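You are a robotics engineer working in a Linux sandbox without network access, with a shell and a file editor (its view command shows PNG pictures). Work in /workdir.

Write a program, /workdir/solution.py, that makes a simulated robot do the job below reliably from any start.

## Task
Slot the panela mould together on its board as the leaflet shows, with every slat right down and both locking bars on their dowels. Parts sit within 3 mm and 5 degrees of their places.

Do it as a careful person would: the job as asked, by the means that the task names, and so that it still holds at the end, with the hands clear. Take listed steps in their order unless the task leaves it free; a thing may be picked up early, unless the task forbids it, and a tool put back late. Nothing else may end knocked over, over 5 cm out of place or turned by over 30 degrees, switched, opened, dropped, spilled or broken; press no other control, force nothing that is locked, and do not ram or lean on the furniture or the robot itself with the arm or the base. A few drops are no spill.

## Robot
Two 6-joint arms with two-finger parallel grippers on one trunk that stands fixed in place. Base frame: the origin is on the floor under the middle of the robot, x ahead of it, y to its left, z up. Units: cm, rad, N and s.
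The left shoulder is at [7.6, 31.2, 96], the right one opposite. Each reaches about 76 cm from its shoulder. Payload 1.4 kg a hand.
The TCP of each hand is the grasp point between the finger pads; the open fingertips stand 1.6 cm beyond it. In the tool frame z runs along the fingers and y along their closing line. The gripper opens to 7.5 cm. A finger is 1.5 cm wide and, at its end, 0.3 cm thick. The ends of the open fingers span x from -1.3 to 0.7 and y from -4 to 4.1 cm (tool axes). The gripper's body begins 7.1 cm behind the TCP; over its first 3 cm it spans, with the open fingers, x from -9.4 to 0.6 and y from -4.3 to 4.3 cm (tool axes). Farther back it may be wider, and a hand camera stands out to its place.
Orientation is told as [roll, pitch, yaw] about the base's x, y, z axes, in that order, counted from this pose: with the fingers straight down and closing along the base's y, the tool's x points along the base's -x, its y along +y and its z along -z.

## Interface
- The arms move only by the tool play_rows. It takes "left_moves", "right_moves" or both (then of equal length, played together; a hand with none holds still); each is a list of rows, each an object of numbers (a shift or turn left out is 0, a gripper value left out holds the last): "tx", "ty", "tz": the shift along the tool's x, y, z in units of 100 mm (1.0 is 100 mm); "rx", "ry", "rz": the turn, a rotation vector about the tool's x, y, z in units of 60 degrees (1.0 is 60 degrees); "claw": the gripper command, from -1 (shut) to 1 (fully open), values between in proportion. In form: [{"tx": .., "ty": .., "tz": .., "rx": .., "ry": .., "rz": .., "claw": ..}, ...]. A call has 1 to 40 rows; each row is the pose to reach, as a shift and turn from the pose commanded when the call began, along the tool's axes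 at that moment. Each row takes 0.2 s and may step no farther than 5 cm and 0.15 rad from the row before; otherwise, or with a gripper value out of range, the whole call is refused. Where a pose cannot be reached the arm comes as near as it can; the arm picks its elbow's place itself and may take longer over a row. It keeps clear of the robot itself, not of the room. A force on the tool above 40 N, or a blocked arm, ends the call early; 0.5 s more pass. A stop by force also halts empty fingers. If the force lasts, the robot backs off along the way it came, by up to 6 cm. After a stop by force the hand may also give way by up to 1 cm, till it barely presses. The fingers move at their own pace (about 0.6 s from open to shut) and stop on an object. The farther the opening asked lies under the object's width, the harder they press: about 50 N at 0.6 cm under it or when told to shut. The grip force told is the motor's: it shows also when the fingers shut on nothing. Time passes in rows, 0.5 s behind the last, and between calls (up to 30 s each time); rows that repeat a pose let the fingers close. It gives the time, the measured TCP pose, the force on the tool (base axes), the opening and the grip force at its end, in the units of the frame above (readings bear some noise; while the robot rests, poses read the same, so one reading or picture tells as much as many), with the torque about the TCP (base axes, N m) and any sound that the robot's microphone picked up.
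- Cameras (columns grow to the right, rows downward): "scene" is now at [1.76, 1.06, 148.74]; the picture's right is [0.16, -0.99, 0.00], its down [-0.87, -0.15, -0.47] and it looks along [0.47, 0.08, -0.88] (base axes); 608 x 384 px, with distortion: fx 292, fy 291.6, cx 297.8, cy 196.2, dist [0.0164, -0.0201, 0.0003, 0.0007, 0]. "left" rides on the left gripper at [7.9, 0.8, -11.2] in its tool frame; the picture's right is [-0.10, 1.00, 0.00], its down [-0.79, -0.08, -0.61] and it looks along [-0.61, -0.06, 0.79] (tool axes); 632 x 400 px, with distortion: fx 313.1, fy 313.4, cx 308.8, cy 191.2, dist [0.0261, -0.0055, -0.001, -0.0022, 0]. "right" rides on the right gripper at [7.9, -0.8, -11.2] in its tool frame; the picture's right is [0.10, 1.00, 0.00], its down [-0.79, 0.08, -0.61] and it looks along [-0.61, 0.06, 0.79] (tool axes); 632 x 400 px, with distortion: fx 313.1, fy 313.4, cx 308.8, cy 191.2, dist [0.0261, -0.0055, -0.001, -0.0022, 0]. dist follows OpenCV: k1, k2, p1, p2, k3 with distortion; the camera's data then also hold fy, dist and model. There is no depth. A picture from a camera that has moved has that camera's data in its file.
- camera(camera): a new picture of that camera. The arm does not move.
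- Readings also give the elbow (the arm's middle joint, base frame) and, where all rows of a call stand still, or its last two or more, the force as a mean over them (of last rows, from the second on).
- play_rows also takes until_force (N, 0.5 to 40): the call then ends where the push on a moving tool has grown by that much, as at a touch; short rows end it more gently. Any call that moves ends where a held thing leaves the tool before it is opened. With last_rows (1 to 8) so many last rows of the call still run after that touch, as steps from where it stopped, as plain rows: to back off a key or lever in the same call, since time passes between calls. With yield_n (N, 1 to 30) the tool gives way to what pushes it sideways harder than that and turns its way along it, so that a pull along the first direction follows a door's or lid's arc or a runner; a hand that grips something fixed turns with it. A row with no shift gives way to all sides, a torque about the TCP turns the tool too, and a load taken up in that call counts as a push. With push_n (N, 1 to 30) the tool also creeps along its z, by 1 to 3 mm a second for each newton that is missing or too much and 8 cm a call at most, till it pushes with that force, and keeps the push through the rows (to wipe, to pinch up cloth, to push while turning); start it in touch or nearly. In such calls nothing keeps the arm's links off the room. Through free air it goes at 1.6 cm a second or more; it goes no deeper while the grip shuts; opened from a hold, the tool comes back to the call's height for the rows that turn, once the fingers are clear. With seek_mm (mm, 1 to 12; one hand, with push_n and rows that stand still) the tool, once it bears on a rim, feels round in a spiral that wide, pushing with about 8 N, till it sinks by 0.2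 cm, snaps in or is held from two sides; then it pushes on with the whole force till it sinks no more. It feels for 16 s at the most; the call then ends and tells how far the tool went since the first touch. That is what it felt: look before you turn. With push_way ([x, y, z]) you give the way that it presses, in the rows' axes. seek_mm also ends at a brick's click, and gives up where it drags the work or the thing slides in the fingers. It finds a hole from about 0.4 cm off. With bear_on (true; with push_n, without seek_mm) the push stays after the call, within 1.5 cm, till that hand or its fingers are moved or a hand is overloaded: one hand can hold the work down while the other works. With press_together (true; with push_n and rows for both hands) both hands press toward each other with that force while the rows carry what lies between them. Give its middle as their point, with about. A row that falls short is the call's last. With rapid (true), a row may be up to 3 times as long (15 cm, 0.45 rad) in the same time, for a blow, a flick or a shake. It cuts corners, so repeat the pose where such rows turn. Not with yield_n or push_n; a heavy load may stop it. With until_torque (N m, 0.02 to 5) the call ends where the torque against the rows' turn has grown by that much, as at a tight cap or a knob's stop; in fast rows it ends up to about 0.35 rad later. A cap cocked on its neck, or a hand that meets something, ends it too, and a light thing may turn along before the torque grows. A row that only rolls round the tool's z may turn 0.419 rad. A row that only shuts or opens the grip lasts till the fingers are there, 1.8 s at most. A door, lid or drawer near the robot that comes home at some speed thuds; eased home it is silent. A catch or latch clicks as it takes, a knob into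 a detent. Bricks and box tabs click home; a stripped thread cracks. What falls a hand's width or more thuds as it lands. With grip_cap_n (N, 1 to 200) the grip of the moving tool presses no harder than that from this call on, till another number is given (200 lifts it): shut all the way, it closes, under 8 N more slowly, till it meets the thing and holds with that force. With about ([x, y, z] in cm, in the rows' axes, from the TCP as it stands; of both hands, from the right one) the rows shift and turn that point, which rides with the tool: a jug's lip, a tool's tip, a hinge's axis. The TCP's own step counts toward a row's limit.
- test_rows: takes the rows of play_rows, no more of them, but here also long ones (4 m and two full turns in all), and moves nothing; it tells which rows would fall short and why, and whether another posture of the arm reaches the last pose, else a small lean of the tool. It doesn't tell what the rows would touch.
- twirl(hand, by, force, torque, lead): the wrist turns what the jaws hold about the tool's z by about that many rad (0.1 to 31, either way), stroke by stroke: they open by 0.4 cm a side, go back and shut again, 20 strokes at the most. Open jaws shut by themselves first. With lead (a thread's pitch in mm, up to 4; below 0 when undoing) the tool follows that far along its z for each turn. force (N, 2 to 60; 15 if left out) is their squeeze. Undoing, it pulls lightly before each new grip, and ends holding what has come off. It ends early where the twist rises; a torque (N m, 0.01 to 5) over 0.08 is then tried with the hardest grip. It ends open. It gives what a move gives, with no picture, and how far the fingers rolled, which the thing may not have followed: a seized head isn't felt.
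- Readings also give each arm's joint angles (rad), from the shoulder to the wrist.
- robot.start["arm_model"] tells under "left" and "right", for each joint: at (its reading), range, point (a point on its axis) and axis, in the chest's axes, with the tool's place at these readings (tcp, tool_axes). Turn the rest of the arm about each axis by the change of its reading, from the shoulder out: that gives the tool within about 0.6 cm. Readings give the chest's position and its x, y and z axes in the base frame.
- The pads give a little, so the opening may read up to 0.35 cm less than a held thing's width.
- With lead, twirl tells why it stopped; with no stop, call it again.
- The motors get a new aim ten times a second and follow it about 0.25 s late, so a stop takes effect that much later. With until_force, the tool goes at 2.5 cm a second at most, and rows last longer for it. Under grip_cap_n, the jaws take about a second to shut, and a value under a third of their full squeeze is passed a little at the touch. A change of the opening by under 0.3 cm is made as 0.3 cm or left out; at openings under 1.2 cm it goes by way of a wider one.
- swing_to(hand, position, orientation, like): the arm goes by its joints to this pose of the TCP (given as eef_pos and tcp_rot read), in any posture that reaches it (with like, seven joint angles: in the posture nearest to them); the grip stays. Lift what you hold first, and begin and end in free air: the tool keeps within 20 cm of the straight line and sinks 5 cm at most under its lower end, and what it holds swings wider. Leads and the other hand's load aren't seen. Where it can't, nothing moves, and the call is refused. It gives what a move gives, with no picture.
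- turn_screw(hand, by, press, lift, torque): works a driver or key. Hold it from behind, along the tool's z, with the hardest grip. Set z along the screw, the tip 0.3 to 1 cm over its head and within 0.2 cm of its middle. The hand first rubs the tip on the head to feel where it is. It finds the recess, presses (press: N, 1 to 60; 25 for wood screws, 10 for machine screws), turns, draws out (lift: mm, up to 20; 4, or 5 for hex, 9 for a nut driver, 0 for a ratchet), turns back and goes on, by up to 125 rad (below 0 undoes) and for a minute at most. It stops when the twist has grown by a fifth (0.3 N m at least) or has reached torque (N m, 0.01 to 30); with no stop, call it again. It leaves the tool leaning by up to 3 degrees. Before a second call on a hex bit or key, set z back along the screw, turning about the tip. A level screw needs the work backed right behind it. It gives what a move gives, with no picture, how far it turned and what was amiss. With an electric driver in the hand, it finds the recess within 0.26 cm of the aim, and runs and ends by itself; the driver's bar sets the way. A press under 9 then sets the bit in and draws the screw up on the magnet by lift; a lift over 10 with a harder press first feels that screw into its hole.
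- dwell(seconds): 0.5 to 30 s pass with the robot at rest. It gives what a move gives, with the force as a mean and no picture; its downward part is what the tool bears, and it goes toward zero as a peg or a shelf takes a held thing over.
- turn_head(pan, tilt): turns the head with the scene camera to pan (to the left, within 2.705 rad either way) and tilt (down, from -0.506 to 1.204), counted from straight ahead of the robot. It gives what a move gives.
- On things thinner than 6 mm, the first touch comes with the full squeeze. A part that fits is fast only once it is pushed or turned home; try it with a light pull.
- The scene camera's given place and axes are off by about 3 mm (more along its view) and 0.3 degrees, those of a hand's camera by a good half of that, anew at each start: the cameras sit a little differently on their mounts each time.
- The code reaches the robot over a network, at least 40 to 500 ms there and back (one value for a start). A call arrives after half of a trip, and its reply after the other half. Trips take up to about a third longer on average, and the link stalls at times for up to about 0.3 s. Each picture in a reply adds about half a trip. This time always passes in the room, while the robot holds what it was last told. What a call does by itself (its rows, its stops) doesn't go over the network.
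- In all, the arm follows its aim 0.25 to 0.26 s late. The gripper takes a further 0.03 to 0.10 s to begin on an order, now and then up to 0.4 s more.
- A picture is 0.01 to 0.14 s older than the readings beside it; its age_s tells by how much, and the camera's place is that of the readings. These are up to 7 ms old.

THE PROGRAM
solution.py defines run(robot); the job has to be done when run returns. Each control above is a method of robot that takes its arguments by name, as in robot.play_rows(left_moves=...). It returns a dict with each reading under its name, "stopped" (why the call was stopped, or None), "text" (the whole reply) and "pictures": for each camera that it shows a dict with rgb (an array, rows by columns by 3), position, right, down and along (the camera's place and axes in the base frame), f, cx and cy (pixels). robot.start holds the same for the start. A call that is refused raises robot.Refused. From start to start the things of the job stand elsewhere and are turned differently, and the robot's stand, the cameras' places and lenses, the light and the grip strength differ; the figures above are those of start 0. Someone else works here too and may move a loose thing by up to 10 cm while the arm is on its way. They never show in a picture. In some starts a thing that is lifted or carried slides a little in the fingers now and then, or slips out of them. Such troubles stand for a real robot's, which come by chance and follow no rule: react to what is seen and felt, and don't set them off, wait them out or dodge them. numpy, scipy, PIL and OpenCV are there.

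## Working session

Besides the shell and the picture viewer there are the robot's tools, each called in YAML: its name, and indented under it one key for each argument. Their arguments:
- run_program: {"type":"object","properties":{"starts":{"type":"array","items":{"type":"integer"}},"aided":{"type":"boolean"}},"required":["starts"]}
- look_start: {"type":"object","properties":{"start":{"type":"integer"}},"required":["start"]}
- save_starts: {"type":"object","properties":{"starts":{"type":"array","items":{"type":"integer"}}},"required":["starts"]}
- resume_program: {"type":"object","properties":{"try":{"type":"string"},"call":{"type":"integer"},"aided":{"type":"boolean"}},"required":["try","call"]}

Start 0 reads:
t: 0.0
left_eef_pos: [24.7, 48.53, 96.69]
left_tcp_rot: [0.007, 0.009, 0.003]
left_ft_force: [-0.2, 1.4, 0.2]
left_torque: [0.03, 0.02, 0.02]
left_gripper_width: 7.5
left_finger_force: 0.0
left_joint angles: [-0.67, 0.094, 0.0, 1.78, 1.269, 1.581, -0.667]
left_elbow: [9.49, 32.8, 122.3]
right_eef_pos: [27.85, -44.3, 96.68]
right_tcp_rot: [-0.007, 0.004, -0.005]
right_ft_force: [0.4, -0.4, -0.7]
right_torque: [0.01, -0.01, -0.01]
right_gripper_width: 7.5
right_finger_force: 0.1
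right_joint angles: [-0.494, 0.103, 0.0, 1.77, 1.269, 1.578, -0.49]
right_elbow: [10.19, -32.2, 122.3]
chest position: [-0.0, -0.01, 95.98]
chest axes: [[1.0, 0.0, 0.0], [0.0, 1.0, 0.0], [0.0, 0.0, 1.0]]
head pan, tilt: [0.166, 1.08]
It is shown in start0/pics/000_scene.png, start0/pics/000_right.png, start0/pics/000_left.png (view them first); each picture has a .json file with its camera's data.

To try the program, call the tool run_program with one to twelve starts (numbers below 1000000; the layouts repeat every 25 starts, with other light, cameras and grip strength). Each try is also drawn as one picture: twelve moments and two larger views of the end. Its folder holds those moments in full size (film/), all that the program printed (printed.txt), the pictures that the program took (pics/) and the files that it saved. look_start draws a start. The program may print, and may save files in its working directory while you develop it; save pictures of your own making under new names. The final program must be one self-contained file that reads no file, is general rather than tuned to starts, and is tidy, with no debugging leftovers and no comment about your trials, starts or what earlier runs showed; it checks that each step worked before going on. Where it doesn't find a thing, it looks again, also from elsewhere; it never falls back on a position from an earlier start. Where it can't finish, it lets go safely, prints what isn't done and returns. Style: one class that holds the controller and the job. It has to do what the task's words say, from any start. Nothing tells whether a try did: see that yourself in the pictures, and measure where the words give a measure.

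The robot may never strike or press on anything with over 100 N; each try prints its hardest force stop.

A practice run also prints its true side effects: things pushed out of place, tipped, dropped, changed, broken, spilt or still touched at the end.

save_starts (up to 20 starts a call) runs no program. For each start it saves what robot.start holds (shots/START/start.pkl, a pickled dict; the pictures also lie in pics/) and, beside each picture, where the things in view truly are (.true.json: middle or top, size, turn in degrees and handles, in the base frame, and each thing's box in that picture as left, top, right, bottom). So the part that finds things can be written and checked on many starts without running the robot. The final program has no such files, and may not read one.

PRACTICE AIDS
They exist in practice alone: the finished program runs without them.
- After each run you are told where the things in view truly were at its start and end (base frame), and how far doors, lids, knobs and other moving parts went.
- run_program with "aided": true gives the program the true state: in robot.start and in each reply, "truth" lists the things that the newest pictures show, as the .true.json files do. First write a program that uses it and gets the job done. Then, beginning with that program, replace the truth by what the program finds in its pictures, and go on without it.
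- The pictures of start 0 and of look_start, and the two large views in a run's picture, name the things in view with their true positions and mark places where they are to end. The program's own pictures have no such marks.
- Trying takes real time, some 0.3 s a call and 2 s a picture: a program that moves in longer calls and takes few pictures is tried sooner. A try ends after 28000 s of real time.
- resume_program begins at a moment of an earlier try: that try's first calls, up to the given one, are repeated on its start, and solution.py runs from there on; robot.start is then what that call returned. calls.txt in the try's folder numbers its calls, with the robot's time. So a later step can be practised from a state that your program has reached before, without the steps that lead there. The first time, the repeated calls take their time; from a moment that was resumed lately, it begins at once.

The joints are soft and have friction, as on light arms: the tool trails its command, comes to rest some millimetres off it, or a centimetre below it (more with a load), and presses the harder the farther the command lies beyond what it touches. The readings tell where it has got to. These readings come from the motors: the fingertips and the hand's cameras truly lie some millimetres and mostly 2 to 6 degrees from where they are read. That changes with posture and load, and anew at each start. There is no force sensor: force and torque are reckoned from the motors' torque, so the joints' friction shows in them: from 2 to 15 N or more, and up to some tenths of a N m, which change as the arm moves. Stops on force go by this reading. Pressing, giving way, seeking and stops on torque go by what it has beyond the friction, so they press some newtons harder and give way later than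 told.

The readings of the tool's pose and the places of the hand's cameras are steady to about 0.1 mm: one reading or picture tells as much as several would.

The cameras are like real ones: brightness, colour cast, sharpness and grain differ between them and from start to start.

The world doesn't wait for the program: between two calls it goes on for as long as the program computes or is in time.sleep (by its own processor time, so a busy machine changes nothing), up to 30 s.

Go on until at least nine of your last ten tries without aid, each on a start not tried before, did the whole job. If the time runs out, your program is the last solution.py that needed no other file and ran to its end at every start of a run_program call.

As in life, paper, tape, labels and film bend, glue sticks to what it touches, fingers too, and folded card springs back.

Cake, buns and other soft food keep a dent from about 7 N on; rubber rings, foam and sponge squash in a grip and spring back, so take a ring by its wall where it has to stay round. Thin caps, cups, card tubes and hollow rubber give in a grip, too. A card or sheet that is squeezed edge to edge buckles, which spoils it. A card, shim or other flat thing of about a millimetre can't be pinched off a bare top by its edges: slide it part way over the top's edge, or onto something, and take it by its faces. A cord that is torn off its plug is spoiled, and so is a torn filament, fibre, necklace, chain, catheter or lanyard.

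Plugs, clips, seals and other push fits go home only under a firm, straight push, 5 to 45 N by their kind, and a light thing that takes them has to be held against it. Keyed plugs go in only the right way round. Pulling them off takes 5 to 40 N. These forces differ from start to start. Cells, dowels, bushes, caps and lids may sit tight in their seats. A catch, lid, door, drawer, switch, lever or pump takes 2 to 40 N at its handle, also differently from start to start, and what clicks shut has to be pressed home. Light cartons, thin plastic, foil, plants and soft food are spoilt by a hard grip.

```bash
cd /workdir; ls -laR . | head -50; cat start0/pics/*.json; nproc; free -g; python3 -c "import cv2, scipy, numpy; print(cv2.__version__, scipy.__version__, numpy.__version__)"
```

```text
.:
total 16
drwxr-xr-x  4 agent agent 4096 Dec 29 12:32 .
drwxr-xr-x 22 root  root  4096 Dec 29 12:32 ..
drwxr-xr-x  2 agent agent 4096 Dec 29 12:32 pics
drwxr-xr-x  3 agent agent 4096 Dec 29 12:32 start0

./pics:
total 8
drwxr-xr-x 2 agent agent 4096 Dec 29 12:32 .
drwxr-xr-x 4 agent agent 4096 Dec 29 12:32 ..

./start0:
total 12
drwxr-xr-x 3 agent agent 4096 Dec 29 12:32 .
drwxr-xr-x 4 agent agent 4096 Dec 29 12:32 ..
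drwxr-xr-x 2 agent agent 4096 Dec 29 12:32 pics

./start0/pics:
total 1052
drwxr-xr-x 2 agent agent   4096 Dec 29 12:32 .
drwxr-xr-x 3 agent agent   4096 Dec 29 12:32 ..
-rw-r--r-- 1 agent agent    274 Jan  1  1970 000_left.json
-rw-r--r-- 1 agent agent 359607 Jan  1  1970 000_left.png
-rw-r--r-- 1 agent agent    277 Jan  1  1970 000_right.json
-rw-r--r-- 1 agent agent 352987 Jan  1  1970 000_right.png
-rw-r--r-- 1 agent agent    272 Jan  1  1970 000_scene.json
-rw-r--r-- 1 agent agent 337819 Jan  1  1970 000_scene.png
{"position": [16.97, 49.25, 107.82], "right": [0.0943, 0.9956, 0.0031], "down": [0.7923, -0.077, 0.6052], "along": [0.6028, -0.0546, -0.796], "f": 313.1, "cx": 308.8, "cy": 191.2, "fy": 313.4, "dist": [0.0261, -0.0055, -0.001, -0.0022, 0], "model": "radial", "age_s": 0.118}{"position": [19.96, -45.03, 107.89], "right": [-0.0924, 0.9957, -0.0085], "down": [0.7896, 0.0785, 0.6085], "along": [0.6065, 0.0496, -0.7935], "f": 313.1, "cx": 308.8, "cy": 191.2, "fy": 313.4, "dist": [0.0261, -0.0055, -0.001, -0.0022, 0], "model": "radial", "age_s": 0.114}{"position": [1.76, 1.06, 148.74], "right": [0.1645, -0.9864, 0.0], "down": [-0.8698, -0.1451, -0.4715], "along": [0.4651, 0.0776, -0.8819], "f": 292.0, "cx": 297.8, "cy": 196.2, "fy": 291.6, "dist": [0.0164, -0.0201, 0.0003, 0.0007, 0], "model": "radial", "age_s": 0.119}2
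               total        used        free      shared  buff/cache   available
Mem:               3           0           3           0           0           3
Swap:              0           0           0
4.12.0 1.16.1 2.3.5
```

View /workdir/start0/pics/000_scene.png

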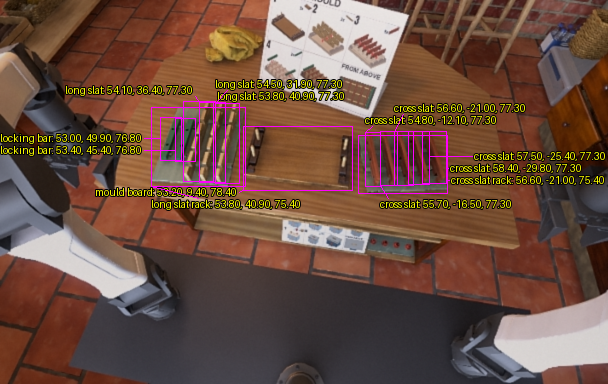

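View /workdir/start0/pics/000_right.png

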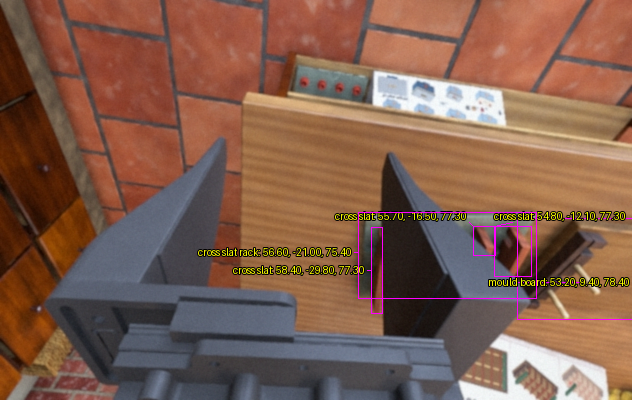

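View /workdir/start0/pics/000_left.png

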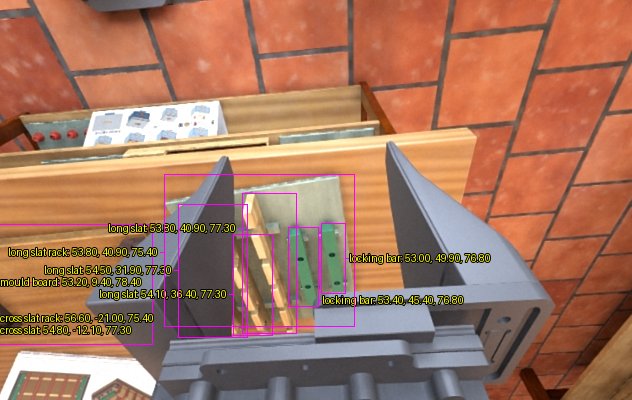

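save_starts:
  starts: [0,1,2,3,4,5,6,7,8,9,10,11,12,13,14,15,16,17,18,19]

```text
shots/0: start.pkl, pics/000_scene.true.json, pics/000_right.true.json, pics/000_left.true.json
shots/1: start.pkl, pics/000_scene.true.json, pics/000_right.true.json, pics/000_left.true.json
shots/2: start.pkl, pics/000_scene.true.json, pics/000_right.true.json, pics/000_left.true.json
shots/3: start.pkl, pics/000_scene.true.json, pics/000_right.true.json, pics/000_left.true.json
shots/4: start.pkl, pics/000_scene.true.json, pics/000_right.true.json, pics/000_left.true.json
shots/5: start.pkl, pics/000_scene.true.json, pics/000_right.true.json, pics/000_left.true.json
shots/6: start.pkl, pics/000_scene.true.json, pics/000_right.true.json, pics/000_left.true.json
shots/7: start.pkl, pics/000_scene.true.json, pics/000_right.true.json, pics/000_left.true.json
shots/8: start.pkl, pics/000_scene.true.json, pics/000_right.true.json, pics/000_left.true.json
shots/9: start.pkl, pics/000_scene.true.json, pics/000_right.true.json, pics/000_left.true.json
shots/10: start.pkl, pics/000_scene.true.json, pics/000_right.true.json, pics/000_left.true.json
shots/11: start.pkl, pics/000_scene.true.json, pics/000_right.true.json, pics/000_left.true.json
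shots/12: start.pkl, pics/000_scene.true.json, pics/000_right.true.json, pics/000_left.true.json
shots/13: start.pkl, pics/000_scene.true.json, pics/000_right.true.json, pics/000_left.true.json
shots/14: start.pkl, pics/000_scene.true.json, pics/000_right.true.json, pics/000_left.true.json
shots/15: start.pkl, pics/000_scene.true.json, pics/000_right.true.json, pics/000_left.true.json
shots/16: start.pkl, pics/000_scene.true.json, pics/000_right.true.json, pics/000_left.true.json
shots/17: start.pkl, pics/000_scene.true.json, pics/000_right.true.json, pics/000_left.true.json
shots/18: start.pkl, pics/000_scene.true.json, pics/000_right.true.json, pics/000_left.true.json
shots/19: start.pkl, pics/000_scene.true.json, pics/000_right.true.json, pics/000_left.true.json
```

look_start:
  start: 1

```text
t: 0.0
left_eef_pos: [25.34, 47.8, 96.68]
left_tcp_rot: [0.007, 0.007, 0.004]
left_ft_force: [0.8, 0.2, 0.2]
left_torque: [-0.01, 0.0, -0.04]
left_gripper_width: 7.49
left_finger_force: 0.1
left_joint angles: [-0.637, 0.096, 0.0, 1.778, 1.269, 1.581, -0.635]
left_elbow: [9.59, 32.72, 122.3]
right_eef_pos: [27.16, -44.84, 96.67]
right_tcp_rot: [-0.012, 0.002, -0.003]
right_ft_force: [0.5, -0.1, -0.3]
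right_torque: [0.0, 0.02, -0.01]
right_gripper_width: 7.49
right_finger_force: 0.0
right_joint angles: [-0.522, 0.086, 0.0, 1.789, 1.262, 1.581, -0.518]
right_elbow: [9.71, -32.1, 122.3]
chest position: [0.01, 0.01, 96.01]
chest axes: [[1.0, 0.0, 0.0], [0.0, 1.0, 0.0], [0.0, 0.0, 1.0]]
head pan, tilt: [0.084, 0.925]
pictures: runs/002_start1/pics/000_scene.png, runs/002_start1/pics/000_right.png, runs/002_start1/pics/000_left.png
```

```bash
cd /workdir; cat shots/0/pics/000_scene.true.json; echo; python3 -c "
import pickle
s=pickle.load(open('shots/0/start.pkl','rb'))
for k,v in s.items():
    if k=='pictures':
        for c,p in v.items():
            print(c,{a:(b.shape if a=='rgb' else b) for a,b in p.items()})
    else: print(k,':',v)
"; ls shots/0/pics
```

```text
{"time_s": 0.0, "things": [{"name": "mould board", "centre": [53.2, 9.4, 78.4], "size": [30.6, 18.0, 7.9], "yaw": -89.0, "tilt": 0, "foot_top_z": [74.5, 82.4], "box": [243, 126, 352, 190]}, {"name": "long slat", "centre": [53.8, 40.9, 77.3], "size": [28.0, 1.0, 4.0], "yaw": 5.0, "tilt": 0, "foot_top_z": [75.3, 79.3], "box": [183, 101, 213, 181]}, {"name": "long slat", "centre": [54.1, 36.4, 77.3], "size": [28.0, 1.0, 4.0], "yaw": 5.0, "tilt": 0, "foot_top_z": [75.3, 79.3], "box": [199, 102, 225, 182]}, {"name": "long slat", "centre": [54.5, 31.9, 77.3], "size": [28.0, 1.0, 4.0], "yaw": 5.0, "tilt": 0, "foot_top_z": [75.3, 79.3], "box": [215, 103, 239, 183]}, {"name": "cross slat", "centre": [54.8, -12.1, 77.3], "size": [16.4, 1.0, 4.0], "yaw": 11.0, "tilt": 0, "foot_top_z": [75.3, 79.3], "box": [365, 132, 380, 186]}, {"name": "cross slat", "centre": [55.7, -16.5, 77.3], "size": [16.4, 1.0, 4.0], "yaw": 11.0, "tilt": 0, "foot_top_z": [75.3, 79.3], "box": [380, 131, 397, 185]}, {"name": "cross slat", "centre":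 [56.6, -21.0, 77.3], "size": [16.4, 1.0, 4.0], "yaw": 11.0, "tilt": 0, "foot_top_z": [75.3, 79.3], "box": [394, 131, 413, 185]}, {"name": "cross slat", "centre": [57.5, -25.4, 77.3], "size": [16.4, 1.0, 4.0], "yaw": 11.0, "tilt": 0, "foot_top_z": [75.3, 79.3], "box": [408, 131, 429, 184]}, {"name": "cross slat", "centre": [58.4, -29.8, 77.3], "size": [16.4, 1.0, 4.0], "yaw": 11.0, "tilt": 0, "foot_top_z": [75.3, 79.3], "box": [422, 131, 446, 183]}, {"name": "locking bar", "centre": [53.0, 49.9, 76.8], "size": [15.6, 1.8, 1.4], "yaw": 5.0, "tilt": 0, "foot_top_z": [76.1, 77.5], "box": [160, 117, 181, 160]}, {"name": "locking bar", "centre": [53.4, 45.4, 76.8], "size": [15.6, 1.8, 1.4], "yaw": 5.0, "tilt": 0, "foot_top_z": [76.1, 77.5], "box": [175, 118, 195, 161]}, {"name": "long slat rack", "centre": [53.8, 40.9, 75.4], "size": [23.0, 29.0, 1.8], "yaw": -85.0, "tilt": 0, "foot_top_z": [74.5, 76.3], "box": [151, 107, 245, 186]}, {"name": "cross slat rack", "centre": [56.6, -21.0, 75.4], "size": [23.0, 20.0, 1.8], "yaw": -79.0, "tilt": 0, "foot_top_z": [74.5, 76.3], "box": [358, 135, 447, 193]}]}
stopped : None
text : t: 0.0
left_eef_pos: [24.7, 48.53, 96.69]
left_tcp_rot: [0.007, 0.009, 0.003]
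left_ft_force: [-0.2, 1.4, 0.2]
left_torque: [0.03, 0.02, 0.02]
left_gripper_width: 7.5
left_finger_force: 0.0
left_joint angles: [-0.67, 0.094, 0.0, 1.78, 1.269, 1.581, -0.667]
left_elbow: [9.49, 32.8, 122.3]
right_eef_pos: [27.85, -44.3, 96.68]
right_tcp_rot: [-0.007, 0.004, -0.005]
right_ft_force: [0.4, -0.4, -0.7]
right_torque: [0.01, -0.01, -0.01]
right_gripper_width: 7.5
right_finger_force: 0.1
right_joint angles: [-0.494, 0.103, 0.0, 1.77, 1.269, 1.578, -0.49]
right_elbow: [10.19, -32.2, 122.3]
chest position: [-0.0, -0.01, 95.98]
chest axes: [[1.0, 0.0, 0.0], [0.0, 1.0, 0.0], [0.0, 0.0, 1.0]]
head pan, tilt: [0.166, 1.08]
t : 0.0
left_eef_pos : [24.7, 48.53, 96.69]
left_tcp_rot : [0.007, 0.009, 0.003]
left_ft_force : [-0.2, 1.4, 0.2]
left_torque : [0.03, 0.02, 0.02]
left_gripper_width : 7.5
left_finger_force : 0.0
left_joint angles : [-0.67, 0.094, 0.0, 1.78, 1.269, 1.581, -0.667]
left_elbow : [9.49, 32.8, 122.3]
right_eef_pos : [27.85, -44.3, 96.68]
right_tcp_rot : [-0.007, 0.004, -0.005]
right_ft_force : [0.4, -0.4, -0.7]
right_torque : [0.01, -0.01, -0.01]
right_gripper_width : 7.5
right_finger_force : 0.1
right_joint angles : [-0.494, 0.103, 0.0, 1.77, 1.269, 1.578, -0.49]
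right_elbow : [10.19, -32.2, 122.3]
chest position : [-0.0, -0.01, 95.98]
chest axes : [[1.0, 0.0, 0.0], [0.0, 1.0, 0.0], [0.0, 0.0, 1.0]]
head pan, tilt : [0.166, 1.08]
scene {'position': array([  1.76,   1.06, 148.74]), 'right': array([ 0.1645, -0.9864,  0.    ]), 'down': array([-0.8698, -0.1451, -0.4715]), 'along': array([ 0.4651,  0.0776, -0.8819]), 'f': 292.0, 'cx': 297.8, 'cy': 196.2, 'fy': 291.6, 'dist': array([ 0.0164, -0.0201,  0.0003,  0.0007,  0.    ]), 'model': 'radial', 'age_s': 0.119, 'rgb': (384, 608, 3)}
right {'position': array([ 19.96, -45.03, 107.89]), 'right': array([-0.0924,  0.9957, -0.0085]), 'down': array([0.7896, 0.0785, 0.6085]), 'along': array([ 0.6065,  0.0496, -0.7935]), 'f': 313.1, 'cx': 308.8, 'cy': 191.2, 'fy': 313.4, 'dist': array([ 0.0261, -0.0055, -0.001 , -0.0022,  0.    ]), 'model': 'radial', 'age_s': 0.114, 'rgb': (400, 632, 3)}
left {'position': array([ 16.97,  49.25, 107.82]), 'right': array([0.0943, 0.9956, 0.0031]), 'down': array([ 0.7923, -0.077 ,  0.6052]), 'along': array([ 0.6028, -0.0546, -0.796 ]), 'f': 313.1, 'cx': 308.8, 'cy': 191.2, 'fy': 313.4, 'dist': array([ 0.0261, -0.0055, -0.001 , -0.0022,  0.    ]), 'model': 'radial', 'age_s': 0.118, 'rgb': (400, 632, 3)}
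arm_model : {'left': {'at': [-0.6709, 0.09407, 0.0, 1.78041, 1.26973, 1.58092, -0.66741], 'range': [[-2.58309, 3.01942], [-1.53589, 2.05949], [0.0, 0.0], [0.03491, 3.05433], [-1.53589, 1.53589], [0.03491, 3.10669], [-2.05949, 2.05949]], 'point': [[6.0, 30.0, -4.09], [7.57, 31.24, 0.0], [7.57, 31.24, 0.0], [9.51, 32.78, 26.28], [29.23, 48.43, 24.68], [32.3, 50.88, 17.27], [29.18, 48.45, 13.75]], 'axis': [[0.0, 0.0, -1.0], [-0.6217, 0.7832, 0.0], [0.0, 0.0, 0.0], [-0.6217, 0.7832, 0.0], [-0.6217, 0.7832, 0.0], [0.7832, 0.6217, -0.0025], [0.0082, -0.0064, 0.9999]], 'slides': [False, False, False, False, False, False, False], 'tcp': [24.67, 48.51, 0.69], 'tool_axes': [[-1.0, -0.0035, 0.0082], [-0.0034, 1.0, 0.0064], [-0.0082, 0.0064, -0.9999]]}, 'right': {'at': [-0.49445, 0.10367, 0.0, 1.76959, 1.26868, 1.57813, -0.48991], 'range': [[-2.58309, 3.01942], [-1.53589, 2.05949], [0.0, 0.0], [0.03491, 3.05433], [-1.53589, 1.53589], [0.03491, 3.10669], [-2.05949, 2.05949]], 'point': [[6.0, -30.0, -4.09], [7.76, -30.95, 0.0], [7.76, -30.95, 0.0], [10.16, -32.24, 26.26], [32.32, -44.19, 24.69], [35.8, -46.07, 17.29], [32.31, -44.21, 13.76]], 'axis': [[0.0, 0.0, 1.0], [0.4746, 0.8802, 0.0], [0.0, 0.0, 0.0], [0.4746, 0.8802, 0.0], [0.4746, 0.8802, 0.0], [-0.8802, 0.4746, 0.0003], [-0.0037, -0.0062, -1.0]], 'slides': [False, False, False, False, False, False, False], 'tcp': [27.86, -44.28, 0.68], 'tool_axes': [[-1.0, 0.0046, 0.0037], [0.0046, 1.0, -0.0063], [-0.0037, -0.0062, -1.0]]}}
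000_left.json
000_left.png
000_left.true.json
000_right.json
000_right.png
000_right.true.json
000_scene.json
000_scene.png
000_scene.true.json
```

View /workdir/runs/002_start1/pics/000_scene.png

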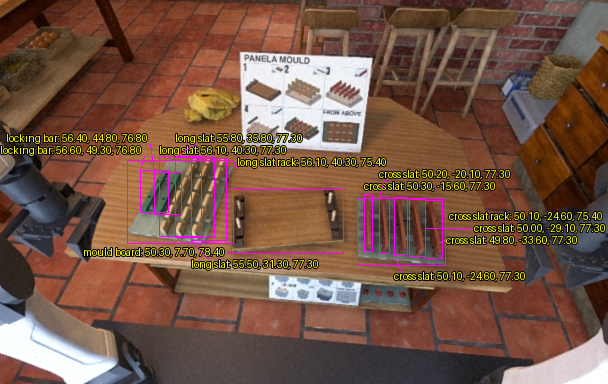

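```bash
cd /workdir; python3 -c "
import json,pickle
for i in range(20):
    t=json.load(open(f'shots/{i}/pics/000_scene.true.json'))
    s=pickle.load(open(f'shots/{i}/start.pkl','rb'))
    print(i, s['head pan, tilt'], s['pictures']['scene']['position'], s['pictures']['scene']['f'], s['left_eef_pos'], s['right_eef_pos'])
    cnt={}
    for th in t['things']:
        cnt[th['name']]=cnt.get(th['name'],0)+1
        if th['name'] in('mould board','long slat rack','cross slat rack'): print('   ',th['name'],th['centre'],th['size'],th['yaw'],th['foot_top_z'])
    print('   ',cnt, set((th['name'],tuple(th['size'])) for th in t['things'] if 'rack' not in th['name'] and 'board' not in th['name']))
"
python3 -c "
import cv2,pickle,numpy as np
ims=[pickle.load(open(f'/workdir/shots/{i}/start.pkl','rb'))['pictures']['scene']['rgb'][:,:,::-1] for i in range(20)]
for k in range(2):
    g=np.vstack([np.hstack(ims[k*9+r*3:k*9+r*3+3]) for r in range(3)])
    cv2.imwrite(f'/workdir/pics/scenes{k}.png',g)
"
```

```text
0 [0.166, 1.08] [  1.76   1.06 148.74] 292.0 [24.7, 48.53, 96.69] [27.85, -44.3, 96.68]
    mould board [53.2, 9.4, 78.4] [30.6, 18.0, 7.9] -89.0 [74.5, 82.4]
    long slat rack [53.8, 40.9, 75.4] [23.0, 29.0, 1.8] -85.0 [74.5, 76.3]
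    cross slat rack [56.6, -21.0, 75.4] [23.0, 20.0, 1.8] -79.0 [74.5, 76.3]
    {'mould board': 1, 'long slat': 3, 'cross slat': 5, 'locking bar': 2, 'long slat rack': 1, 'cross slat rack': 1} {('cross slat', (16.4, 1.0, 4.0)), ('locking bar', (15.6, 1.8, 1.4)), ('long slat', (28.0, 1.0, 4.0))}
1 [0.084, 0.925] [  2.79   0.62 149.82] 300.7 [25.34, 47.8, 96.68] [27.16, -44.84, 96.67]
    mould board [50.3, 7.7, 78.4] [30.6, 18.0, 7.9] -80.0 [74.5, 82.4]
    cross slat rack [50.1, -24.6, 75.4] [23.0, 20.0, 1.8] -92.0 [74.5, 76.3]
    long slat rack [56.1, 40.3, 75.4] [23.0, 29.0, 1.8] -94.0 [74.5, 76.3]
    {'mould board': 1, 'long slat': 3, 'cross slat': 5, 'locking bar': 2, 'cross slat rack': 1, 'long slat rack': 1} {('cross slat', (16.4, 1.0, 4.0)), ('locking bar', (15.6, 1.8, 1.4)), ('long slat', (28.0, 1.0, 4.0))}
2 [0.26, 0.836] [  3.01   2.03 150.49] 293.5 [25.36, 47.94, 96.67] [27.53, -44.98, 96.72]
    mould board [53.0, 8.3, 78.4] [30.6, 18.0, 7.9] -90.0 [74.5, 82.4]
    long slat rack [52.5, 38.9, 75.4] [23.0, 29.0, 1.8] -85.0 [74.5, 76.3]
    cross slat rack [52.1, -23.3, 75.4] [23.0, 20.0, 1.8] -94.0 [74.5, 76.3]
    {'mould board': 1, 'long slat': 3, 'cross slat': 5, 'locking bar': 2, 'long slat rack': 1, 'cross slat rack': 1} {('cross slat', (16.4, 1.0, 4.0)), ('locking bar', (15.6, 1.8, 1.4)), ('long slat', (28.0, 1.0, 4.0))}
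3 [0.152, 1.007] [  2.25   1.05 149.23] 292.7 [25.43, 47.47, 100.71] [27.17, -45.1, 96.66]
    mould board [56.7, 7.6, 78.4] [30.6, 18.0, 7.9] -84.0 [74.5, 82.4]
    cross slat rack [52.0, -25.8, 75.4] [23.0, 20.0, 1.8] -81.0 [74.5, 76.3]
    long slat rack [54.9, 42.1, 75.4] [23.0, 29.0, 1.8] -70.0 [74.5, 76.3]
    {'mould board': 1, 'long slat': 3, 'cross slat': 5, 'locking bar': 2, 'cross slat rack': 1, 'long slat rack': 1} {('cross slat', (16.4, 1.0, 4.0)), ('locking bar', (15.6, 1.8, 1.4)), ('long slat', (28.0, 1.0, 4.0))}
4 [0.031, 0.89] [  3.     0.24 150.08] 318.4 [25.58, 47.39, 98.86] [27.29, -45.4, 96.6]
    mould board [55.6, 7.0, 78.4] [30.6, 18.0, 7.9] -90.0 [74.5, 82.4]
    long slat rack [55.3, 40.1, 75.4] [23.0, 29.0, 1.8] -83.0 [74.5, 76.3]
    cross slat rack [57.1, -24.4, 75.4] [23.0, 20.0, 1.8] -93.0 [74.5, 76.3]
    {'mould board': 1, 'long slat': 3, 'cross slat': 5, 'locking bar': 2, 'long slat rack': 1, 'cross slat rack': 1} {('cross slat', (16.4, 1.0, 4.0)), ('locking bar', (15.6, 1.8, 1.4)), ('long slat', (28.0, 1.0, 4.0))}
5 [-0.063, 0.897] [  2.96  -0.48 150.03] 292.2 [25.24, 47.67, 100.78] [27.43, -44.93, 96.67]
    mould board [56.9, 9.2, 78.4] [30.6, 18.0, 7.9] -88.0 [74.5, 82.4]
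    cross slat rack [51.4, -25.6, 75.4] [23.0, 20.0, 1.8] -79.0 [74.5, 76.3]
    long slat rack [54.5, 41.8, 75.4] [23.0, 29.0, 1.8] -100.0 [74.5, 76.3]
    {'mould board': 1, 'long slat': 3, 'cross slat': 5, 'locking bar': 2, 'cross slat rack': 1, 'long slat rack': 1} {('cross slat', (16.4, 1.0, 4.0)), ('locking bar', (15.6, 1.8, 1.4)), ('long slat', (28.0, 1.0, 4.0))}
6 [0.042, 0.962] [  2.6    0.31 149.55] 306.8 [33.77, 20.26, 96.76] [27.41, -44.44, 96.51]
    mould board [56.9, 9.2, 78.4] [30.6, 18.0, 7.9] -88.0 [74.5, 82.4]
    long slat rack [52.5, 40.4, 75.4] [23.0, 29.0, 1.8] -86.0 [74.5, 76.3]
    cross slat rack [49.7, -23.2, 75.4] [23.0, 20.0, 1.8] -99.0 [74.5, 76.3]
    {'mould board': 1, 'long slat': 3, 'cross slat': 5, 'locking bar': 2, 'long slat rack': 1, 'cross slat rack': 1} {('cross slat', (16.4, 1.0, 4.0)), ('locking bar', (15.6, 1.8, 1.4)), ('long slat', (28.0, 1.0, 4.0))}
7 [0.065, 0.998] [  2.36   0.45 149.28] 274.0 [25.55, 47.25, 96.65] [27.02, -45.33, 96.69]
    mould board [56.4, 7.9, 78.4] [30.6, 18.0, 7.9] -90.0 [74.5, 82.4]
    long slat rack [55.1, 39.0, 75.4] [23.0, 29.0, 1.8] -97.0 [74.5, 76.3]
    cross slat rack [53.4, -25.5, 75.4] [23.0, 20.0, 1.8] -88.0 [74.5, 76.3]
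    {'mould board': 1, 'long slat': 3, 'cross slat': 5, 'locking bar': 2, 'long slat rack': 1, 'cross slat rack': 1} {('cross slat', (16.4, 1.0, 4.0)), ('locking bar', (15.6, 1.8, 1.4)), ('long slat', (28.0, 1.0, 4.0))}
8 [0.075, 0.988] [  2.43   0.53 149.37] 261.2 [26.36, 45.93, 96.65] [25.96, -46.41, 96.6]
    mould board [51.9, 2.1, 78.4] [30.6, 18.0, 7.9] -92.0 [74.5, 82.4]
    long slat rack [58.1, 35.6, 75.4] [23.0, 29.0, 1.8] -85.0 [74.5, 76.3]
    cross slat rack [54.0, -26.8, 75.4] [23.0, 20.0, 1.8] -89.0 [74.5, 76.3]
    {'mould board': 1, 'long slat': 3, 'cross slat': 5, 'locking bar': 2, 'long slat rack': 1, 'cross slat rack': 1} {('cross slat', (16.4, 1.0, 4.0)), ('locking bar', (15.6, 1.8, 1.4)), ('long slat', (28.0, 1.0, 4.0))}
9 [0.302, 0.843] [  2.91   2.34 150.45] 278.4 [24.77, 47.98, 96.68] [27.49, -44.21, 96.59]
    mould board [53.0, 9.0, 78.4] [30.6, 18.0, 7.9] -87.0 [74.5, 82.4]
    long slat rack [57.1, 40.5, 75.4] [23.0, 29.0, 1.8] -89.0 [74.5, 76.3]
    cross slat rack [54.4, -21.6, 75.4] [23.0, 20.0, 1.8] -90.0 [74.5, 76.3]
    {'mould board': 1, 'long slat': 3, 'cross slat': 5, 'locking bar': 2, 'long slat rack': 1, 'cross slat rack': 1} {('cross slat', (16.4, 1.0, 4.0)), ('locking bar', (15.6, 1.8, 1.4)), ('long slat', (28.0, 1.0, 4.0))}
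10 [0.171, 0.991] [  2.31   1.19 149.33] 260.0 [33.5, 21.18, 96.82] [27.46, -44.7, 96.6]
    mould board [56.1, 9.0, 78.4] [30.6, 18.0, 7.9] -90.0 [74.5, 82.4]
    long slat rack [55.8, 42.2, 75.4] [23.0, 29.0, 1.8] -76.0 [74.5, 76.3]
    cross slat rack [54.6, -23.6, 75.4] [23.0, 20.0, 1.8] -93.0 [74.5, 76.3]
    {'mould board': 1, 'long slat': 3, 'cross slat': 5, 'locking bar': 2, 'long slat rack': 1, 'cross slat rack': 1} {('cross slat', (16.4, 1.0, 4.0)), ('locking bar', (15.6, 1.8, 1.4)), ('long slat', (28.0, 1.0, 4.0))}
11 [0.276, 0.82] [  3.07   2.16 150.63] 285.4 [34.61, 19.06, 96.79] [27.28, -44.78, 96.69]
    mould board [58.9, 7.1, 78.4] [30.6, 18.0, 7.9] -86.0 [74.5, 82.4]
    long slat rack [52.7, 41.9, 75.4] [23.0, 29.0, 1.8] -95.0 [74.5, 76.3]
    cross slat rack [50.0, -23.9, 75.4] [23.0, 20.0, 1.8] -84.0 [74.5, 76.3]
    {'mould board': 1, 'long slat': 3, 'cross slat': 5, 'locking bar': 2, 'long slat rack': 1, 'cross slat rack': 1} {('cross slat', (16.4, 1.0, 4.0)), ('locking bar', (15.6, 1.8, 1.4)), ('long slat', (28.0, 1.0, 4.0))}
12 [-0.01, 0.993] [ 2.4100e+00 -7.0000e-02  1.4933e+02] 266.2 [25.75, 47.13, 96.57] [26.81, -45.47, 96.61]
    mould board [55.2, 7.7, 78.4] [30.6, 18.0, 7.9] -87.0 [74.5, 82.4]
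    long slat rack [52.9, 37.2, 75.4] [23.0, 29.0, 1.8] -89.0 [74.5, 76.3]
    cross slat rack [54.5, -25.0, 75.4] [23.0, 20.0, 1.8] -92.0 [74.5, 76.3]
    {'mould board': 1, 'long slat': 3, 'cross slat': 5, 'locking bar': 2, 'long slat rack': 1, 'cross slat rack': 1} {('cross slat', (16.4, 1.0, 4.0)), ('locking bar', (15.6, 1.8, 1.4)), ('long slat', (28.0, 1.0, 4.0))}
13 [-0.005, 1.005] [ 2.3400e+00 -4.0000e-02  1.4925e+02] 289.3 [25.73, 47.19, 96.56] [27.02, -45.57, 99.58]
    mould board [55.8, 7.6, 78.4] [30.6, 18.0, 7.9] -90.0 [74.5, 82.4]
    long slat rack [52.5, 37.1, 75.4] [23.0, 29.0, 1.8] -93.0 [74.5, 76.3]
    cross slat rack [54.9, -24.5, 75.4] [23.0, 20.0, 1.8] -110.0 [74.5, 76.3]
    {'mould board': 1, 'long slat': 3, 'cross slat': 5, 'locking bar': 2, 'long slat rack': 1, 'cross slat rack': 1} {('cross slat', (16.4, 1.0, 4.0)), ('locking bar', (15.6, 1.8, 1.4)), ('long slat', (28.0, 1.0, 4.0))}
14 [-0.141, 0.775] [  3.5   -1.16 150.99] 279.3 [24.96, 47.79, 101.8] [27.59, -44.79, 96.7]
    mould board [56.1, 8.3, 78.4] [30.6, 18.0, 7.9] -85.0 [74.5, 82.4]
    cross slat rack [54.1, -23.2, 75.4] [23.0, 20.0, 1.8] -77.0 [74.5, 76.3]
    long slat rack [57.5, 41.9, 75.4] [23.0, 29.0, 1.8] -94.0 [74.5, 76.3]
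    {'mould board': 1, 'long slat': 3, 'cross slat': 5, 'locking bar': 2, 'cross slat rack': 1, 'long slat rack': 1} {('cross slat', (16.4, 1.0, 4.0)), ('locking bar', (15.6, 1.8, 1.4)), ('long slat', (28.0, 1.0, 4.0))}
15 [0.14, 1.049] [  1.98   0.93 148.94] 265.0 [24.87, 47.69, 96.64] [27.51, -44.55, 100.97]
    mould board [52.9, 8.3, 78.4] [30.6, 18.0, 7.9] -86.0 [74.5, 82.4]
    long slat rack [52.1, 40.0, 75.4] [23.0, 29.0, 1.8] -88.0 [74.5, 76.3]
    cross slat rack [49.4, -22.9, 75.4] [23.0, 20.0, 1.8] -81.0 [74.5, 76.3]
    {'mould board': 1, 'long slat': 3, 'cross slat': 5, 'locking bar': 2, 'long slat rack': 1, 'cross slat rack': 1} {('cross slat', (16.4, 1.0, 4.0)), ('locking bar', (15.6, 1.8, 1.4)), ('long slat', (28.0, 1.0, 4.0))}
16 [0.279, 1.117] [  1.36   1.7  148.51] 257.6 [25.16, 47.35, 96.57] [27.19, -44.95, 101.21]
    mould board [58.3, 7.9, 78.4] [30.6, 18.0, 7.9] -90.0 [74.5, 82.4]
    long slat rack [52.4, 41.5, 75.4] [23.0, 29.0, 1.8] -85.0 [74.5, 76.3]
    cross slat rack [54.6, -25.2, 75.4] [23.0, 20.0, 1.8] -83.0 [74.5, 76.3]
    {'mould board': 1, 'long slat': 3, 'cross slat': 5, 'locking bar': 2, 'long slat rack': 1, 'cross slat rack': 1} {('cross slat', (16.4, 1.0, 4.0)), ('locking bar', (15.6, 1.8, 1.4)), ('long slat', (28.0, 1.0, 4.0))}
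17 [0.127, 0.846] [  3.17   0.99 150.41] 272.4 [25.91, 47.05, 101.96] [26.8, -45.47, 100.64]
    mould board [57.2, 7.1, 78.4] [30.6, 18.0, 7.9] -92.0 [74.5, 82.4]
    long slat rack [53.0, 36.8, 75.4] [23.0, 29.0, 1.8] -91.0 [74.5, 76.3]
    cross slat rack [56.3, -24.7, 75.4] [23.0, 20.0, 1.8] -101.0 [74.5, 76.3]
    {'mould board': 1, 'long slat': 3, 'cross slat': 5, 'locking bar': 2, 'long slat rack': 1, 'cross slat rack': 1} {('cross slat', (16.4, 1.0, 4.0)), ('locking bar', (15.6, 1.8, 1.4)), ('long slat', (28.0, 1.0, 4.0))}
18 [0.278, 0.998] [  2.1    1.92 149.29] 292.8 [34.56, 18.93, 96.85] [27.59, -44.78, 98.98]
    mould board [57.0, 7.4, 78.4] [30.6, 18.0, 7.9] -91.0 [74.5, 82.4]
    long slat rack [54.7, 39.0, 75.4] [23.0, 29.0, 1.8] -96.0 [74.5, 76.3]
    cross slat rack [49.2, -21.5, 75.4] [23.0, 20.0, 1.8] -92.0 [74.5, 76.3]
    {'mould board': 1, 'long slat': 3, 'cross slat': 5, 'locking bar': 2, 'long slat rack': 1, 'cross slat rack': 1} {('cross slat', (16.4, 1.0, 4.0)), ('locking bar', (15.6, 1.8, 1.4)), ('long slat', (28.0, 1.0, 4.0))}
19 [0.246, 0.88] [  2.84   1.87 150.17] 325.6 [25.3, 47.21, 96.64] [27.36, -45.12, 99.22]
    mould board [58.5, 7.2, 78.4] [30.6, 18.0, 7.9] -91.0 [74.5, 82.4]
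    long slat rack [54.5, 40.8, 75.4] [23.0, 29.0, 1.8] -81.0 [74.5, 76.3]
    cross slat rack [52.4, -24.6, 75.4] [23.0, 20.0, 1.8] -87.0 [74.5, 76.3]
    {'mould board': 1, 'long slat': 3, 'cross slat': 5, 'locking bar': 2, 'long slat rack': 1, 'cross slat rack': 1} {('cross slat', (16.4, 1.0, 4.0)), ('locking bar', (15.6, 1.8, 1.4)), ('long slat', (28.0, 1.0, 4.0))}
```

View /workdir/pics/scenes0.png

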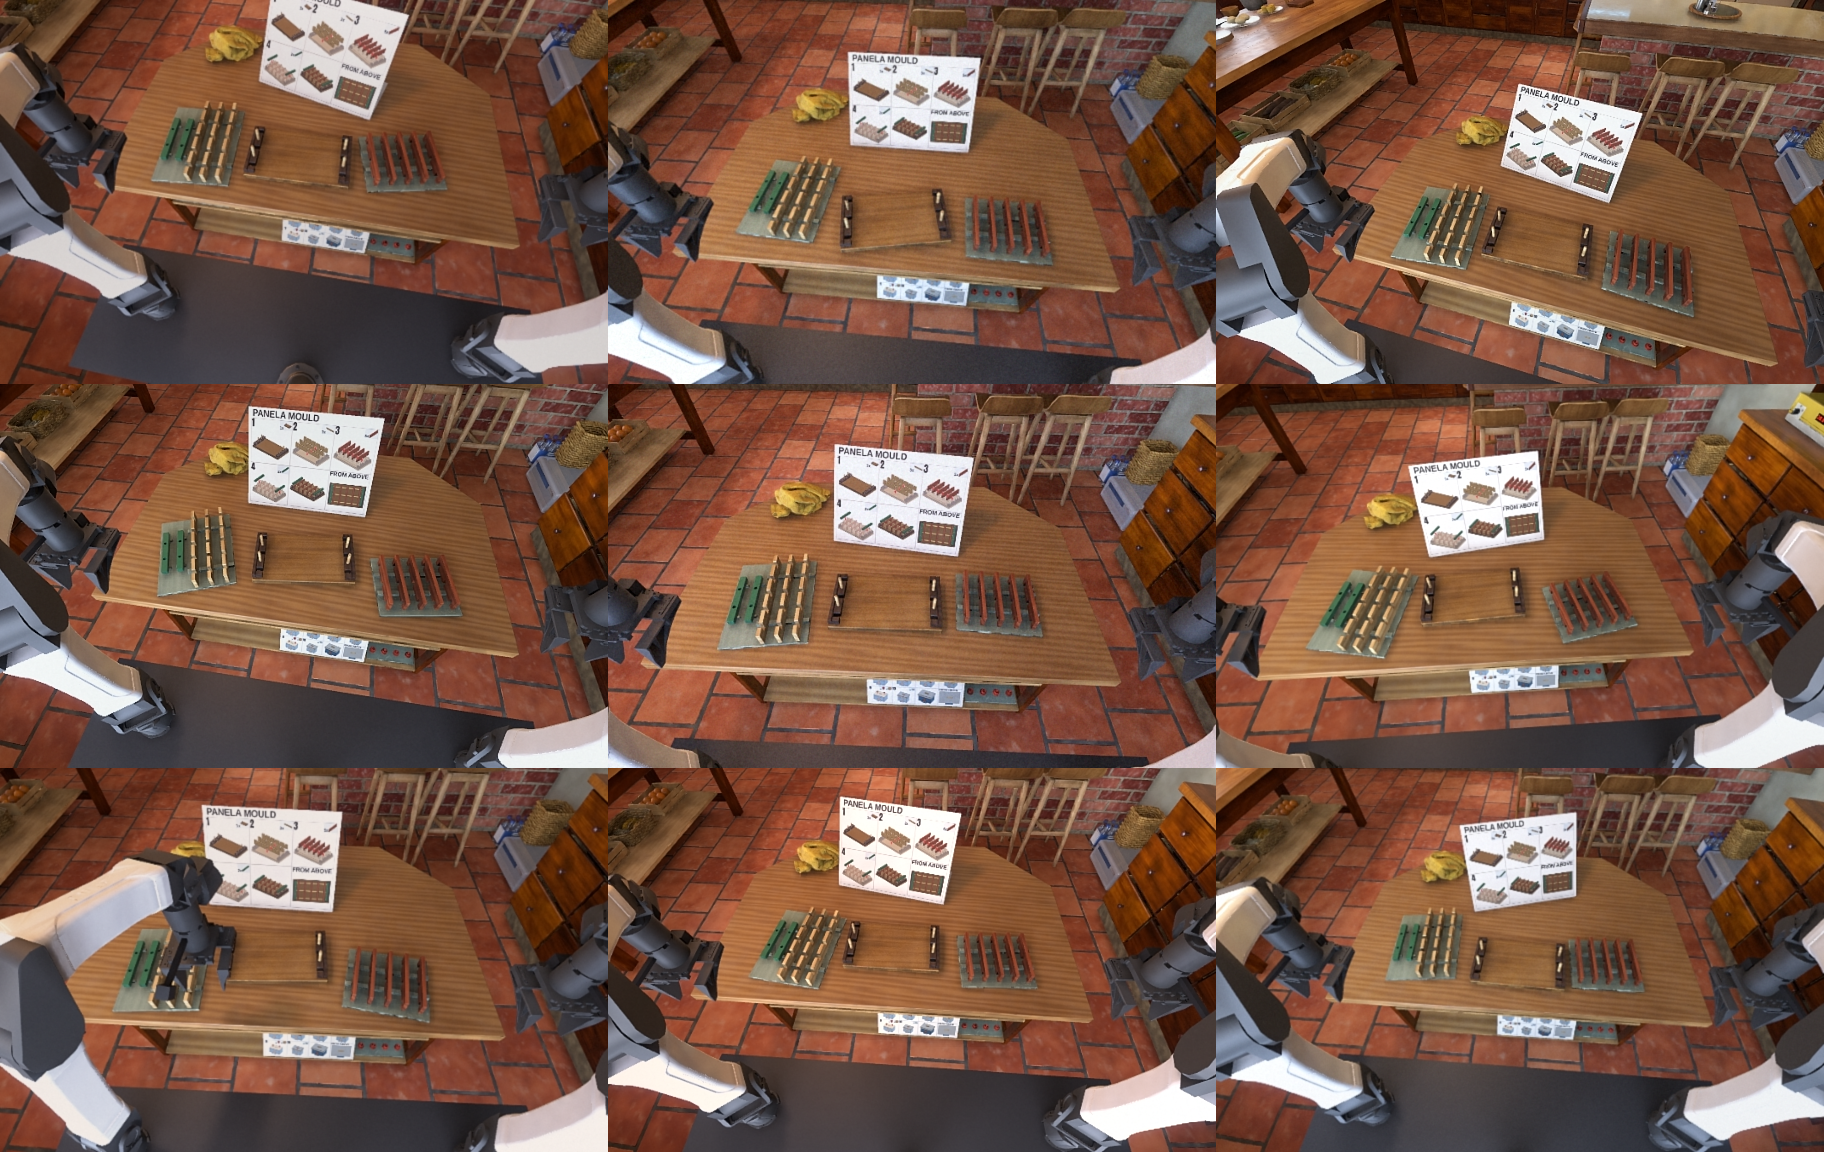

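```bash
mkdir -p /workdir/dev && cd /workdir/dev && cat > kin.py <<'EOF'
import numpy as np
from scipy.spatial.transform import Rotation as Rot
R0 = np.diag([-1.0, 1.0, -1.0])
def rpy2R(r): return Rot.from_euler('xyz', r).as_matrix() @ R0
def R2rpy(R): return Rot.from_matrix(R @ R0).as_euler('xyz')
def rv(v): return Rot.from_rotvec(v).as_matrix()
def logR(R): return Rot.from_matrix(R).as_rotvec()
def T_(R, p):
    T = np.eye(4); T[:3,:3] = R; T[:3,3] = p; return T
class Kin:
    def __init__(s, model, chest=(0,0,96.0)):
        idx=[0,1,3,4,5,6]
        s.at=np.array(model['at'])[idx]; s.rng=np.array(model['range'])[idx]
        s.pt=np.array(model['point'])[idx]+chest; ax=np.array(model['axis'])[idx]
        s.ax=ax/np.linalg.norm(ax,axis=1)[:,None]
        U,_,V=np.linalg.svd(np.array(model['tool_axes']).T)
        s.T0=T_(U@V, np.array(model['tcp'])+chest)
    def fk(s,q,jac=False):
        T=np.eye(4); P=[];A=[]
        for i in range(6):
            P.append(T[:3,:3]@s.pt[i]+T[:3,3]); A.append(T[:3,:3]@s.ax[i])
            R=rv(s.ax[i]*(q[i]-s.at[i])); T=T@T_(R,s.pt[i]-R@s.pt[i])
        T=T@s.T0
        if not jac: return T
        J=np.array([np.r_[np.cross(a,T[:3,3]-p),a] for a,p in zip(A,P)]).T
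        return T,J
    def ik(s,T,q=None,n=60):
        q=np.array(s.at if q is None else q,float); W=np.array([1,1,1,20,20,20.])
        for _ in range(n):
            F,J=s.fk(q,True); e=np.r_[T[:3,3]-F[:3,3],logR(T[:3,:3]@F[:3,:3].T)]*W
            if np.linalg.norm(e)<1e-3: break
            J=J*W[:,None]; d=np.linalg.solve(J.T@J+0.5*np.eye(6),J.T@e)
            d*=min(1,0.4/np.abs(d).max()); q=np.clip(q+d,s.rng[:,0],s.rng[:,1])
        return q,np.linalg.norm(e)
EOF
python3 -c "
from kin import *
import pickle
s=pickle.load(open('../shots/0/start.pkl','rb'))
for h in ('left','right'):
  k=Kin(s['arm_model'][h])
  for pitch in (0,-15,-30):
    for yaw in (0,-90,90):
      print(h,'pitch',pitch,'yaw',yaw)
      for y in (40,20,10,0,-10,-25):
        xs=[x for x in np.arange(40,75,1.0) if k.ik(T_(rpy2R(np.radians([0,pitch,yaw])),[x,y,79.5]),n=25)[1]<0.1]
        print('  y',y,(min(xs),max(xs)) if xs else None,end='')
      print()
"

```

```text
left pitch 0 yaw 0
  y 40 (np.float64(40.0), np.float64(53.0))  y 20 (np.float64(40.0), np.float64(53.0))  y 10 (np.float64(40.0), np.float64(50.0))  y 0 (np.float64(40.0), np.float64(45.0))  y -10 None  y -25 None
left pitch 0 yaw -90
  y 40 (np.float64(40.0), np.float64(58.0))  y 20 (np.float64(40.0), np.float64(57.0))  y 10 (np.float64(40.0), np.float64(53.0))  y 0 (np.float64(40.0), np.float64(46.0))  y -10 None  y -25 None
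left pitch 0 yaw 90
  y 40 (np.float64(40.0), np.float64(57.0))  y 20 (np.float64(40.0), np.float64(58.0))  y 10 (np.float64(40.0), np.float64(56.0))  y 0 None  y -10 None  y -25 None
left pitch -15 yaw 0
  y 40 (np.float64(40.0), np.float64(60.0))  y 20 (np.float64(40.0), np.float64(60.0))  y 10 (np.float64(40.0), np.float64(57.0))  y 0 (np.float64(40.0), np.float64(51.0))  y -10 (np.float64(40.0), np.float64(43.0))  y -25 None
left pitch -15 yaw -90
  y 40 (np.float64(40.0), np.float64(57.0))  y 20 (np.float64(40.0), np.float64(58.0))  y 10 (np.float64(40.0), np.float64(56.0))  y 0 (np.float64(40.0), np.float64(51.0))  y -10 (np.float64(40.0), np.float64(43.0))  y -25 None
left pitch -15 yaw 90
  y 40 (np.float64(40.0), np.float64(58.0))  y 20 (np.float64(40.0), np.float64(57.0))  y 10 (np.float64(45.0), np.float64(54.0))  y 0 None  y -10 None  y -25 None
left pitch -30 yaw 0
  y 40 (np.float64(40.0), np.float64(66.0))  y 20 (np.float64(40.0), np.float64(66.0))  y 10 (np.float64(40.0), np.float64(63.0))  y 0 (np.float64(40.0), np.float64(58.0))  y -10 (np.float64(40.0), np.float64(49.0))  y -25 None
left pitch -30 yaw -90
  y 40 (np.float64(40.0), np.float64(55.0))  y 20 (np.float64(40.0), np.float64(59.0))  y 10 (np.float64(40.0), np.float64(58.0))  y 0 (np.float64(40.0), np.float64(54.0))  y -10 (np.float64(40.0), np.float64(49.0))  y -25 None
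left pitch -30 yaw 90
  y 40 (np.float64(40.0), np.float64(59.0))  y 20 (np.float64(40.0), np.float64(55.0))  y 10 None  y 0 None  y -10 None  y -25 None
right pitch 0 yaw 0
  y 40 None  y 20 None  y 10 None  y 0 (np.float64(40.0), np.float64(45.0))  y -10 (np.float64(40.0), np.float64(50.0))  y -25 (np.float64(40.0), np.float64(54.0))
right pitch 0 yaw -90
  y 40 None  y 20 None  y 10 None  y 0 None  y -10 (np.float64(40.0), np.float64(56.0))  y -25 (np.float64(40.0), np.float64(59.0))
right pitch 0 yaw 90
  y 40 None  y 20 None  y 10 None  y 0 (np.float64(40.0), np.float64(46.0))  y -10 (np.float64(40.0), np.float64(53.0))  y -25 (np.float64(40.0), np.float64(58.0))
right pitch -15 yaw 0
  y 40 None  y 20 None  y 10 (np.float64(40.0), np.float64(43.0))  y 0 (np.float64(40.0), np.float64(51.0))  y -10 (np.float64(40.0), np.float64(57.0))  y -25 (np.float64(40.0), np.float64(60.0))
right pitch -15 yaw -90
  y 40 None  y 20 None  y 10 None  y 0 None  y -10 (np.float64(45.0), np.float64(54.0))  y -25 (np.float64(40.0), np.float64(58.0))
right pitch -15 yaw 90
  y 40 None  y 20 None  y 10 (np.float64(40.0), np.float64(43.0))  y 0 (np.float64(40.0), np.float64(51.0))  y -10 (np.float64(40.0), np.float64(56.0))  y -25 (np.float64(40.0), np.float64(59.0))
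right pitch -30 yaw 0
  y 40 None  y 20 None  y 10 (np.float64(40.0), np.float64(49.0))  y 0 (np.float64(40.0), np.float64(58.0))  y -10 (np.float64(40.0), np.float64(63.0))  y -25 (np.float64(40.0), np.float64(67.0))
right pitch -30 yaw -90
  y 40 None  y 20 None  y 10 None  y 0 None  y -10 None  y -25 (np.float64(40.0), np.float64(57.0))
right pitch -30 yaw 90
  y 40 None  y 20 None  y 10 (np.float64(40.0), np.float64(49.0))  y 0 (np.float64(40.0), np.float64(54.0))  y -10 (np.float64(40.0), np.float64(58.0))  y -25 (np.float64(40.0), np.float64(59.0))
```

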